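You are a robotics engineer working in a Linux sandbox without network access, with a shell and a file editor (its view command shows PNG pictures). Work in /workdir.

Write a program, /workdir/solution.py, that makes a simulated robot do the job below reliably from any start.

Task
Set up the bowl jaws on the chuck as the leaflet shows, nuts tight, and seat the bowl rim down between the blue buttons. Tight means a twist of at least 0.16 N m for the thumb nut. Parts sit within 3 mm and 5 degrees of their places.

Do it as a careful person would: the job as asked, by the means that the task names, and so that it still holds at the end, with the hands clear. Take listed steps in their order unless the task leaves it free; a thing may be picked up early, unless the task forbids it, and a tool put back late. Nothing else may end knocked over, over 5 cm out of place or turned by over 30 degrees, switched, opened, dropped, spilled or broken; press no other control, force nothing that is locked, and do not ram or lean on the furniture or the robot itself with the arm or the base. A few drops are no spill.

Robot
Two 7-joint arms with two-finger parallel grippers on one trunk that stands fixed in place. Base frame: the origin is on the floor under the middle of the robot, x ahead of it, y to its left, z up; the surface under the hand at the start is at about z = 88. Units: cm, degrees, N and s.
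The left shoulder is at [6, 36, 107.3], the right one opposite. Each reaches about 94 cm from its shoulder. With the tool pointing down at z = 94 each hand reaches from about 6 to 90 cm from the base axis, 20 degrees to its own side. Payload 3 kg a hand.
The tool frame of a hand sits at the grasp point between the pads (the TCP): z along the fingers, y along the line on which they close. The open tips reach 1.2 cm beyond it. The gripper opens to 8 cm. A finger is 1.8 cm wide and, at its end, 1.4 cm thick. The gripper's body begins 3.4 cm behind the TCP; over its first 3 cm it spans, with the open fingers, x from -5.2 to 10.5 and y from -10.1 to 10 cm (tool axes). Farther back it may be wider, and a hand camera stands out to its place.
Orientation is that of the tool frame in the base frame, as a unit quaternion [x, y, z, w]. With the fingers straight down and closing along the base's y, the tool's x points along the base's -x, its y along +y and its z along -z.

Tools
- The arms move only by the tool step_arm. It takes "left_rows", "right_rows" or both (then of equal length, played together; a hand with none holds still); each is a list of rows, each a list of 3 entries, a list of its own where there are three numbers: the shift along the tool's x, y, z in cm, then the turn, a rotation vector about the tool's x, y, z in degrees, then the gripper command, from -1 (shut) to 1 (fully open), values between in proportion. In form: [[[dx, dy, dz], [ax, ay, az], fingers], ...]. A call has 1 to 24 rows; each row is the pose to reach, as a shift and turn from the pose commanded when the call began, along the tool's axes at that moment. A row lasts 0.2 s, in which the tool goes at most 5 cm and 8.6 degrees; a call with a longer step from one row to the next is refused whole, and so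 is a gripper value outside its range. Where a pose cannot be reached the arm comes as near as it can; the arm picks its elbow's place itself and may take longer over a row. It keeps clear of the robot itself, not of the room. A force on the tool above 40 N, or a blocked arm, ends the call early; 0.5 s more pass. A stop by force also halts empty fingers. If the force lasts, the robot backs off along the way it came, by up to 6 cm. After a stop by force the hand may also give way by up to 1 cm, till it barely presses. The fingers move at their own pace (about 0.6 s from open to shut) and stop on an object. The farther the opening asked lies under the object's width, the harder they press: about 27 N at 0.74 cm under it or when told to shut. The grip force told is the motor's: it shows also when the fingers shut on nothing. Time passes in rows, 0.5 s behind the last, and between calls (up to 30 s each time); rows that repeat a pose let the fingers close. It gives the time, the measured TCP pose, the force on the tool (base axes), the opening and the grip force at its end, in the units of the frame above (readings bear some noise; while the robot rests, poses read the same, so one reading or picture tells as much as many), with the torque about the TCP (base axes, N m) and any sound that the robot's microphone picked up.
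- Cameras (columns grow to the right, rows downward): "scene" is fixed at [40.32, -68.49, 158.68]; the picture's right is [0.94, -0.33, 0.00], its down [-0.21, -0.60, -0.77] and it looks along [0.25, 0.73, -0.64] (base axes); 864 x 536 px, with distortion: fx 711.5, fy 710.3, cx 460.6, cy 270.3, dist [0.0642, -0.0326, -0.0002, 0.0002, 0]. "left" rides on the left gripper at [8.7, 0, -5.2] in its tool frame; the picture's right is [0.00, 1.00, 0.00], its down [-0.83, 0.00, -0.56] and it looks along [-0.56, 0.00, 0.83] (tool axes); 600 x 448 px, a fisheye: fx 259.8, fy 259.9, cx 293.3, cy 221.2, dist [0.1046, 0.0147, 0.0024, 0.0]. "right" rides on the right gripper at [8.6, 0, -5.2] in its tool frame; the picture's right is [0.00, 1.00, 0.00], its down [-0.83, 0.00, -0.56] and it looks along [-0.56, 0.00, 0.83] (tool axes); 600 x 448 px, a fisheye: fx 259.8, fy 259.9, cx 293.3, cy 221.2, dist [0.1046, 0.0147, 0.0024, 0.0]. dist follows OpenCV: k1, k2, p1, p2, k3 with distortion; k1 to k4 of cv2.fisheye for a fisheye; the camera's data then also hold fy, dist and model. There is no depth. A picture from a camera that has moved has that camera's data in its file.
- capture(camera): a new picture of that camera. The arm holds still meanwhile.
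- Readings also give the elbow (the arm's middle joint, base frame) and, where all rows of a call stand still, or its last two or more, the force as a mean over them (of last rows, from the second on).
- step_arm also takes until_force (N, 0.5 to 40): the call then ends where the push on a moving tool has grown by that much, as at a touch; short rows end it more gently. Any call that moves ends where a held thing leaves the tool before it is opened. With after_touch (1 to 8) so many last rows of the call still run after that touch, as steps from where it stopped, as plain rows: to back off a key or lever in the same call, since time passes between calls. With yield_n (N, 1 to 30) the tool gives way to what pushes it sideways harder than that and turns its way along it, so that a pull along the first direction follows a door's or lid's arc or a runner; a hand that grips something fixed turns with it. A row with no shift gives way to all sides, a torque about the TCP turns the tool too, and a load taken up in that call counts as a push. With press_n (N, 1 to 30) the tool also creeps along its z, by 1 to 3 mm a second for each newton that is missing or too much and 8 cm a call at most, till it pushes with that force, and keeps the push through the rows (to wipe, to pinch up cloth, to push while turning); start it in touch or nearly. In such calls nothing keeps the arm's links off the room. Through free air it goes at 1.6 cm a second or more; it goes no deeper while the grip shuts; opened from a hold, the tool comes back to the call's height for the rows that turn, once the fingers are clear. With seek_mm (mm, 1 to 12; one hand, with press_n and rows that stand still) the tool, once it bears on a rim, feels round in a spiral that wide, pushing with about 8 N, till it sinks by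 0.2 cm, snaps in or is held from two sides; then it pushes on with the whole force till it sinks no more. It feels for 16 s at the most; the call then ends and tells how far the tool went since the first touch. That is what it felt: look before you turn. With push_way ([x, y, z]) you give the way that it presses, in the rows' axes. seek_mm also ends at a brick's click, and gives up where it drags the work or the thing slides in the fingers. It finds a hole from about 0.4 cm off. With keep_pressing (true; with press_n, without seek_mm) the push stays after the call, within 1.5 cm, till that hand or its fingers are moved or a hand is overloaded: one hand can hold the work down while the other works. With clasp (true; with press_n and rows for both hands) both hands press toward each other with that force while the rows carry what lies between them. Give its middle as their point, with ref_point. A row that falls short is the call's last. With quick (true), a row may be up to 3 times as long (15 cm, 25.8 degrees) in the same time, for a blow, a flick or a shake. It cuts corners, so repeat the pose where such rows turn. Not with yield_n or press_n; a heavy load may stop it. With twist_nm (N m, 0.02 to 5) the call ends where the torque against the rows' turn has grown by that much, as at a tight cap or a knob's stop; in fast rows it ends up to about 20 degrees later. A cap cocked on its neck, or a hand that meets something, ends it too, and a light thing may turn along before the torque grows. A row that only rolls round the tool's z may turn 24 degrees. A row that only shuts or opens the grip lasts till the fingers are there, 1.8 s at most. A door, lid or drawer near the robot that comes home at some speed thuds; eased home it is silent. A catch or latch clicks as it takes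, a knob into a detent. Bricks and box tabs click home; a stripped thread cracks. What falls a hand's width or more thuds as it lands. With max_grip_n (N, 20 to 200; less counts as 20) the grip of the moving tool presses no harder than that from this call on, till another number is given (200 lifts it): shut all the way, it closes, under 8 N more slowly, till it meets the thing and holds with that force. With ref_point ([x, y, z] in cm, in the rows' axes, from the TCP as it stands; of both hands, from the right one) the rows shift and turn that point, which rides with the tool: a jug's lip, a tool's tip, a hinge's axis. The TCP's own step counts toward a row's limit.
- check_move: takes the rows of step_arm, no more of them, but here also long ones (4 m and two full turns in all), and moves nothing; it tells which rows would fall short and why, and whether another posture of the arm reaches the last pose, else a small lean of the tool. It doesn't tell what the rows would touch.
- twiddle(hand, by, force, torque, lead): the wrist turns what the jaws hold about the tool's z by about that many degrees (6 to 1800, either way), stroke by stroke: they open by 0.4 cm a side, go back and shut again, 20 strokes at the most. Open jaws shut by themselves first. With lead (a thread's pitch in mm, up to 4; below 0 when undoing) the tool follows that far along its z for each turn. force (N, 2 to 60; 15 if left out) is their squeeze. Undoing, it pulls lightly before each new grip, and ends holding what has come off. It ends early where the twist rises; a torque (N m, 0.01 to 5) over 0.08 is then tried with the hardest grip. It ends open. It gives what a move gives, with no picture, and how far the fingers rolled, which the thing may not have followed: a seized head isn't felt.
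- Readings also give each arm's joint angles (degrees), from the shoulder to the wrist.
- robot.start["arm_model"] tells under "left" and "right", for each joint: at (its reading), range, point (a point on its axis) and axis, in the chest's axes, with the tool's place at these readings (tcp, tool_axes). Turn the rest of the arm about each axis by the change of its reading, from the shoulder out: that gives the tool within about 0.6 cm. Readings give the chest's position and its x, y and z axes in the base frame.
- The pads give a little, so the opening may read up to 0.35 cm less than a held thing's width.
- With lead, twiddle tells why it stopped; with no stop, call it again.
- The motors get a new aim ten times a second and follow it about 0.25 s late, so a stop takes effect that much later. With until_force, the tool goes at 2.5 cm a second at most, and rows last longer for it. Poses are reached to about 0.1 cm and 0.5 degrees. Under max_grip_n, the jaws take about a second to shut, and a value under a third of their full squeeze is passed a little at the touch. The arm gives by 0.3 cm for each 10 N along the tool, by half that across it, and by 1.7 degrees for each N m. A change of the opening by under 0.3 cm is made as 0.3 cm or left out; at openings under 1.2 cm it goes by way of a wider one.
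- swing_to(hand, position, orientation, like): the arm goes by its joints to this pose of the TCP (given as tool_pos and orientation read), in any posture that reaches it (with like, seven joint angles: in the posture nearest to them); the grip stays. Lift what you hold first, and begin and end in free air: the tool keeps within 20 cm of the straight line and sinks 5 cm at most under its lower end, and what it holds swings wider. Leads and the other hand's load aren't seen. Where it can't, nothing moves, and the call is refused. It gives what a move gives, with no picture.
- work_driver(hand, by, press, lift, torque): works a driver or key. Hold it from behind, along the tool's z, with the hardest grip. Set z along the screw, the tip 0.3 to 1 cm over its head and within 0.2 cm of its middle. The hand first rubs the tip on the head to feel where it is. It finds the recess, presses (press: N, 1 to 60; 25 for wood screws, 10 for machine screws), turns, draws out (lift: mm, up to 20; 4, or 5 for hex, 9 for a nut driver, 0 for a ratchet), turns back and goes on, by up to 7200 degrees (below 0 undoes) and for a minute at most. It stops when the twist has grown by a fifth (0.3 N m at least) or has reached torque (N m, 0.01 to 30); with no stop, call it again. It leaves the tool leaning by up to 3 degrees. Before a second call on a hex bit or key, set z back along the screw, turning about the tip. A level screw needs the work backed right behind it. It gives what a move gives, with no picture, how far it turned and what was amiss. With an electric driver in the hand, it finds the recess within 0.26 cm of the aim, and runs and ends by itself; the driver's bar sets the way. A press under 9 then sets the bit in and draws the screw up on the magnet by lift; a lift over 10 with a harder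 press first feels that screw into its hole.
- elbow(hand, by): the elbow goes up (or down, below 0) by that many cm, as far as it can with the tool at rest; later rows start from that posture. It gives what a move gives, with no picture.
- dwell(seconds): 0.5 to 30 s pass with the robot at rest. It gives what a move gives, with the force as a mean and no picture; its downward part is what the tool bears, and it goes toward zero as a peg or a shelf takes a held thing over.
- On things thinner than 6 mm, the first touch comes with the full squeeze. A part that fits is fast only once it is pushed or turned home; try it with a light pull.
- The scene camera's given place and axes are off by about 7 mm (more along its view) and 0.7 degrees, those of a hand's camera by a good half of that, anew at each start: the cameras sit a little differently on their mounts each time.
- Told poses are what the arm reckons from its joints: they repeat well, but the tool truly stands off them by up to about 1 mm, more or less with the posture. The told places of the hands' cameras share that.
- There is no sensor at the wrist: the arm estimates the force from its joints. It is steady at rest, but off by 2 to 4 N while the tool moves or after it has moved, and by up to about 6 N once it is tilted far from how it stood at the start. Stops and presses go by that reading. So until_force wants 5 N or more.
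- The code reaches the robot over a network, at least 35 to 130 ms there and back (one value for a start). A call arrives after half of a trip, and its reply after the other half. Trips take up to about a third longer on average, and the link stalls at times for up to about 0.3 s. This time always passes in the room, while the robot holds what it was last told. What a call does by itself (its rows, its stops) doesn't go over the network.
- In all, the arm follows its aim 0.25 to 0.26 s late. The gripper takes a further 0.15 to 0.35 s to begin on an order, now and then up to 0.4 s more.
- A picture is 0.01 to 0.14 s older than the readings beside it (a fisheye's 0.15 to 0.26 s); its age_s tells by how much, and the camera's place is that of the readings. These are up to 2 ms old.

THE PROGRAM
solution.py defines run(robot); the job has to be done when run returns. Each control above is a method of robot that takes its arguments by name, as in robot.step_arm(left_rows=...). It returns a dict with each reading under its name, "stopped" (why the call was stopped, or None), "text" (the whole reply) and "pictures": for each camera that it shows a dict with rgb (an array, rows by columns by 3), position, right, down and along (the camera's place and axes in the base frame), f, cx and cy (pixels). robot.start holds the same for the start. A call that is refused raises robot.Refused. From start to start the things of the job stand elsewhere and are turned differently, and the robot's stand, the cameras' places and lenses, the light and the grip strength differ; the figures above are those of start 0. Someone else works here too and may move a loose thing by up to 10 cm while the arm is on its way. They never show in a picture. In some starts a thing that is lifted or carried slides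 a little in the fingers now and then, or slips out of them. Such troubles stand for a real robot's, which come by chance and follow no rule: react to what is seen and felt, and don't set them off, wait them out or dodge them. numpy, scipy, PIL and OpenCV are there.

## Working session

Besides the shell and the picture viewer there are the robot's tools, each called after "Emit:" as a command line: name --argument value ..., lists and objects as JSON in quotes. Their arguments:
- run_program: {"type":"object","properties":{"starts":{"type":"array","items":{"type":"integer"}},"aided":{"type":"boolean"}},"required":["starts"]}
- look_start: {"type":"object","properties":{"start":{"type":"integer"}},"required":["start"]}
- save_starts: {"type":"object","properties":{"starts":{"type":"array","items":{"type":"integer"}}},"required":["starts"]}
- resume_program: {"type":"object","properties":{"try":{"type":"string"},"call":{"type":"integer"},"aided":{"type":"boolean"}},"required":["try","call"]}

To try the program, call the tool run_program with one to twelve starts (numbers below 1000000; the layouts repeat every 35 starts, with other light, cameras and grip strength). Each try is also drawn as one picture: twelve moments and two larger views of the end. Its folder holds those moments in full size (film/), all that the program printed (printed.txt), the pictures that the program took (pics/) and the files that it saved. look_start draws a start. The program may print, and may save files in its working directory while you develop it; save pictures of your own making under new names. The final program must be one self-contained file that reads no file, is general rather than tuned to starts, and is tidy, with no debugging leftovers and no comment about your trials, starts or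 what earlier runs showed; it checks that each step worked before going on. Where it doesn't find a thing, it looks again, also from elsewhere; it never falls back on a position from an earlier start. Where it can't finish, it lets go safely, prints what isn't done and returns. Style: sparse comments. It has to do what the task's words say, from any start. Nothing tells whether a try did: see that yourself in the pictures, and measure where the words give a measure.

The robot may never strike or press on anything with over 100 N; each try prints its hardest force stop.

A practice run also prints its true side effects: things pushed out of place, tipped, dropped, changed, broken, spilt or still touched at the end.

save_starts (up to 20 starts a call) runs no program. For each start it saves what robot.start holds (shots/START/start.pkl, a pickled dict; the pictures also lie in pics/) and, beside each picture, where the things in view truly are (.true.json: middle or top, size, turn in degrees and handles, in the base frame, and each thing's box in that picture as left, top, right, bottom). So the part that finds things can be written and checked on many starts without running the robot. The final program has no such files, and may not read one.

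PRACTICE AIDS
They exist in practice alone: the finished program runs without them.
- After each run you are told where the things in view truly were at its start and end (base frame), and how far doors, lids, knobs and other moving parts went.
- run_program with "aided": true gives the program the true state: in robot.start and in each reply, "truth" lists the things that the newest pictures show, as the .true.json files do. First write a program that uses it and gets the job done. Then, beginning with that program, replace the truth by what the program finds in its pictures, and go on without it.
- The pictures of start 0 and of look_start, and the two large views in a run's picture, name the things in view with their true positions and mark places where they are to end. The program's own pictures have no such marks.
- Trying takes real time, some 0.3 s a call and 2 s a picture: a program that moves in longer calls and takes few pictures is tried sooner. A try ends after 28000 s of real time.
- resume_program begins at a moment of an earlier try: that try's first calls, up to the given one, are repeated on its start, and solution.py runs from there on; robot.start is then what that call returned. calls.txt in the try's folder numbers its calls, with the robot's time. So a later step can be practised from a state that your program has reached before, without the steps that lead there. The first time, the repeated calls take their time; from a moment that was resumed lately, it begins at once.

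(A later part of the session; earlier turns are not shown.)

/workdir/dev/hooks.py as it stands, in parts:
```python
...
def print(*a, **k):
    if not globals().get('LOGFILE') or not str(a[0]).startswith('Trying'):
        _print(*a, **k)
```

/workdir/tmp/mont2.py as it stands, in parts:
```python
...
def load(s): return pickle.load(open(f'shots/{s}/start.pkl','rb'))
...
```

```bash
cd /workdir && grep -n "BOSS\b.*=\|^[A-Z_, ]*BOSS[A-Z_, ]*=\|^[A-Z_, ]*PITCH[A-Z_, ]*=\|^[A-Z_, ]*THREAD[A-Z_, ]*=" solution.py | head -6; python - <<'E'
import json,glob,collections
c=collections.Counter()
for f in glob.glob('/workdir/runs/*/**/*.true.json',recursive=True):
    try: d=json.load(open(f))
    except Exception: continue
    it=d if isinstance(d,list) else d.get('things',d.get('truth',[]))
    for t in it:
        if isinstance(t,dict) and 'nut' in str(t.get('name',t.get('what',''))):
            m=t.get('middle') or t.get('top')
            if m and m[2]>97: c[round(m[2],1)]+=1
print(sorted(c.items()))
E
sed -n 1,60p solution.py | grep -n "=" | head -40
```

```text
21:BOSS = SLIDE + 2.0
731:STROKE, THREAD, PITCH = 290, .55, .1
[]
17:TABLE = 88.0
18:RACK = TABLE + 1.5
19:SLIDE = TABLE + 8.9
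20:PLATE = SLIDE + 0.8
21:BOSS = SLIDE + 2.0
22:STUD_R, HOLE_R, JAW_R = 4.3, 8.6, 11.4
23:COUNT = {'jaw': 4, 'nut': 4, 'button': 8, 'bowl': 1}
24:UP = np.array([0., 0., 1.])
25:norm = np.linalg.norm
26:rng = np.random.default_rng(0)
38:    return Rotation.from_rotvec(vector, degrees=True).as_matrix()
42:    return Rotation.from_matrix(R).as_rotvec(degrees=True)
45:def polar(r, angle, z=0.):
58:    angles = np.asarray(pose, float)[..., 3:] + [0, 180, 0]
59:    return Rotation.from_euler('ZYZ', angles, degrees=True).as_matrix()
```

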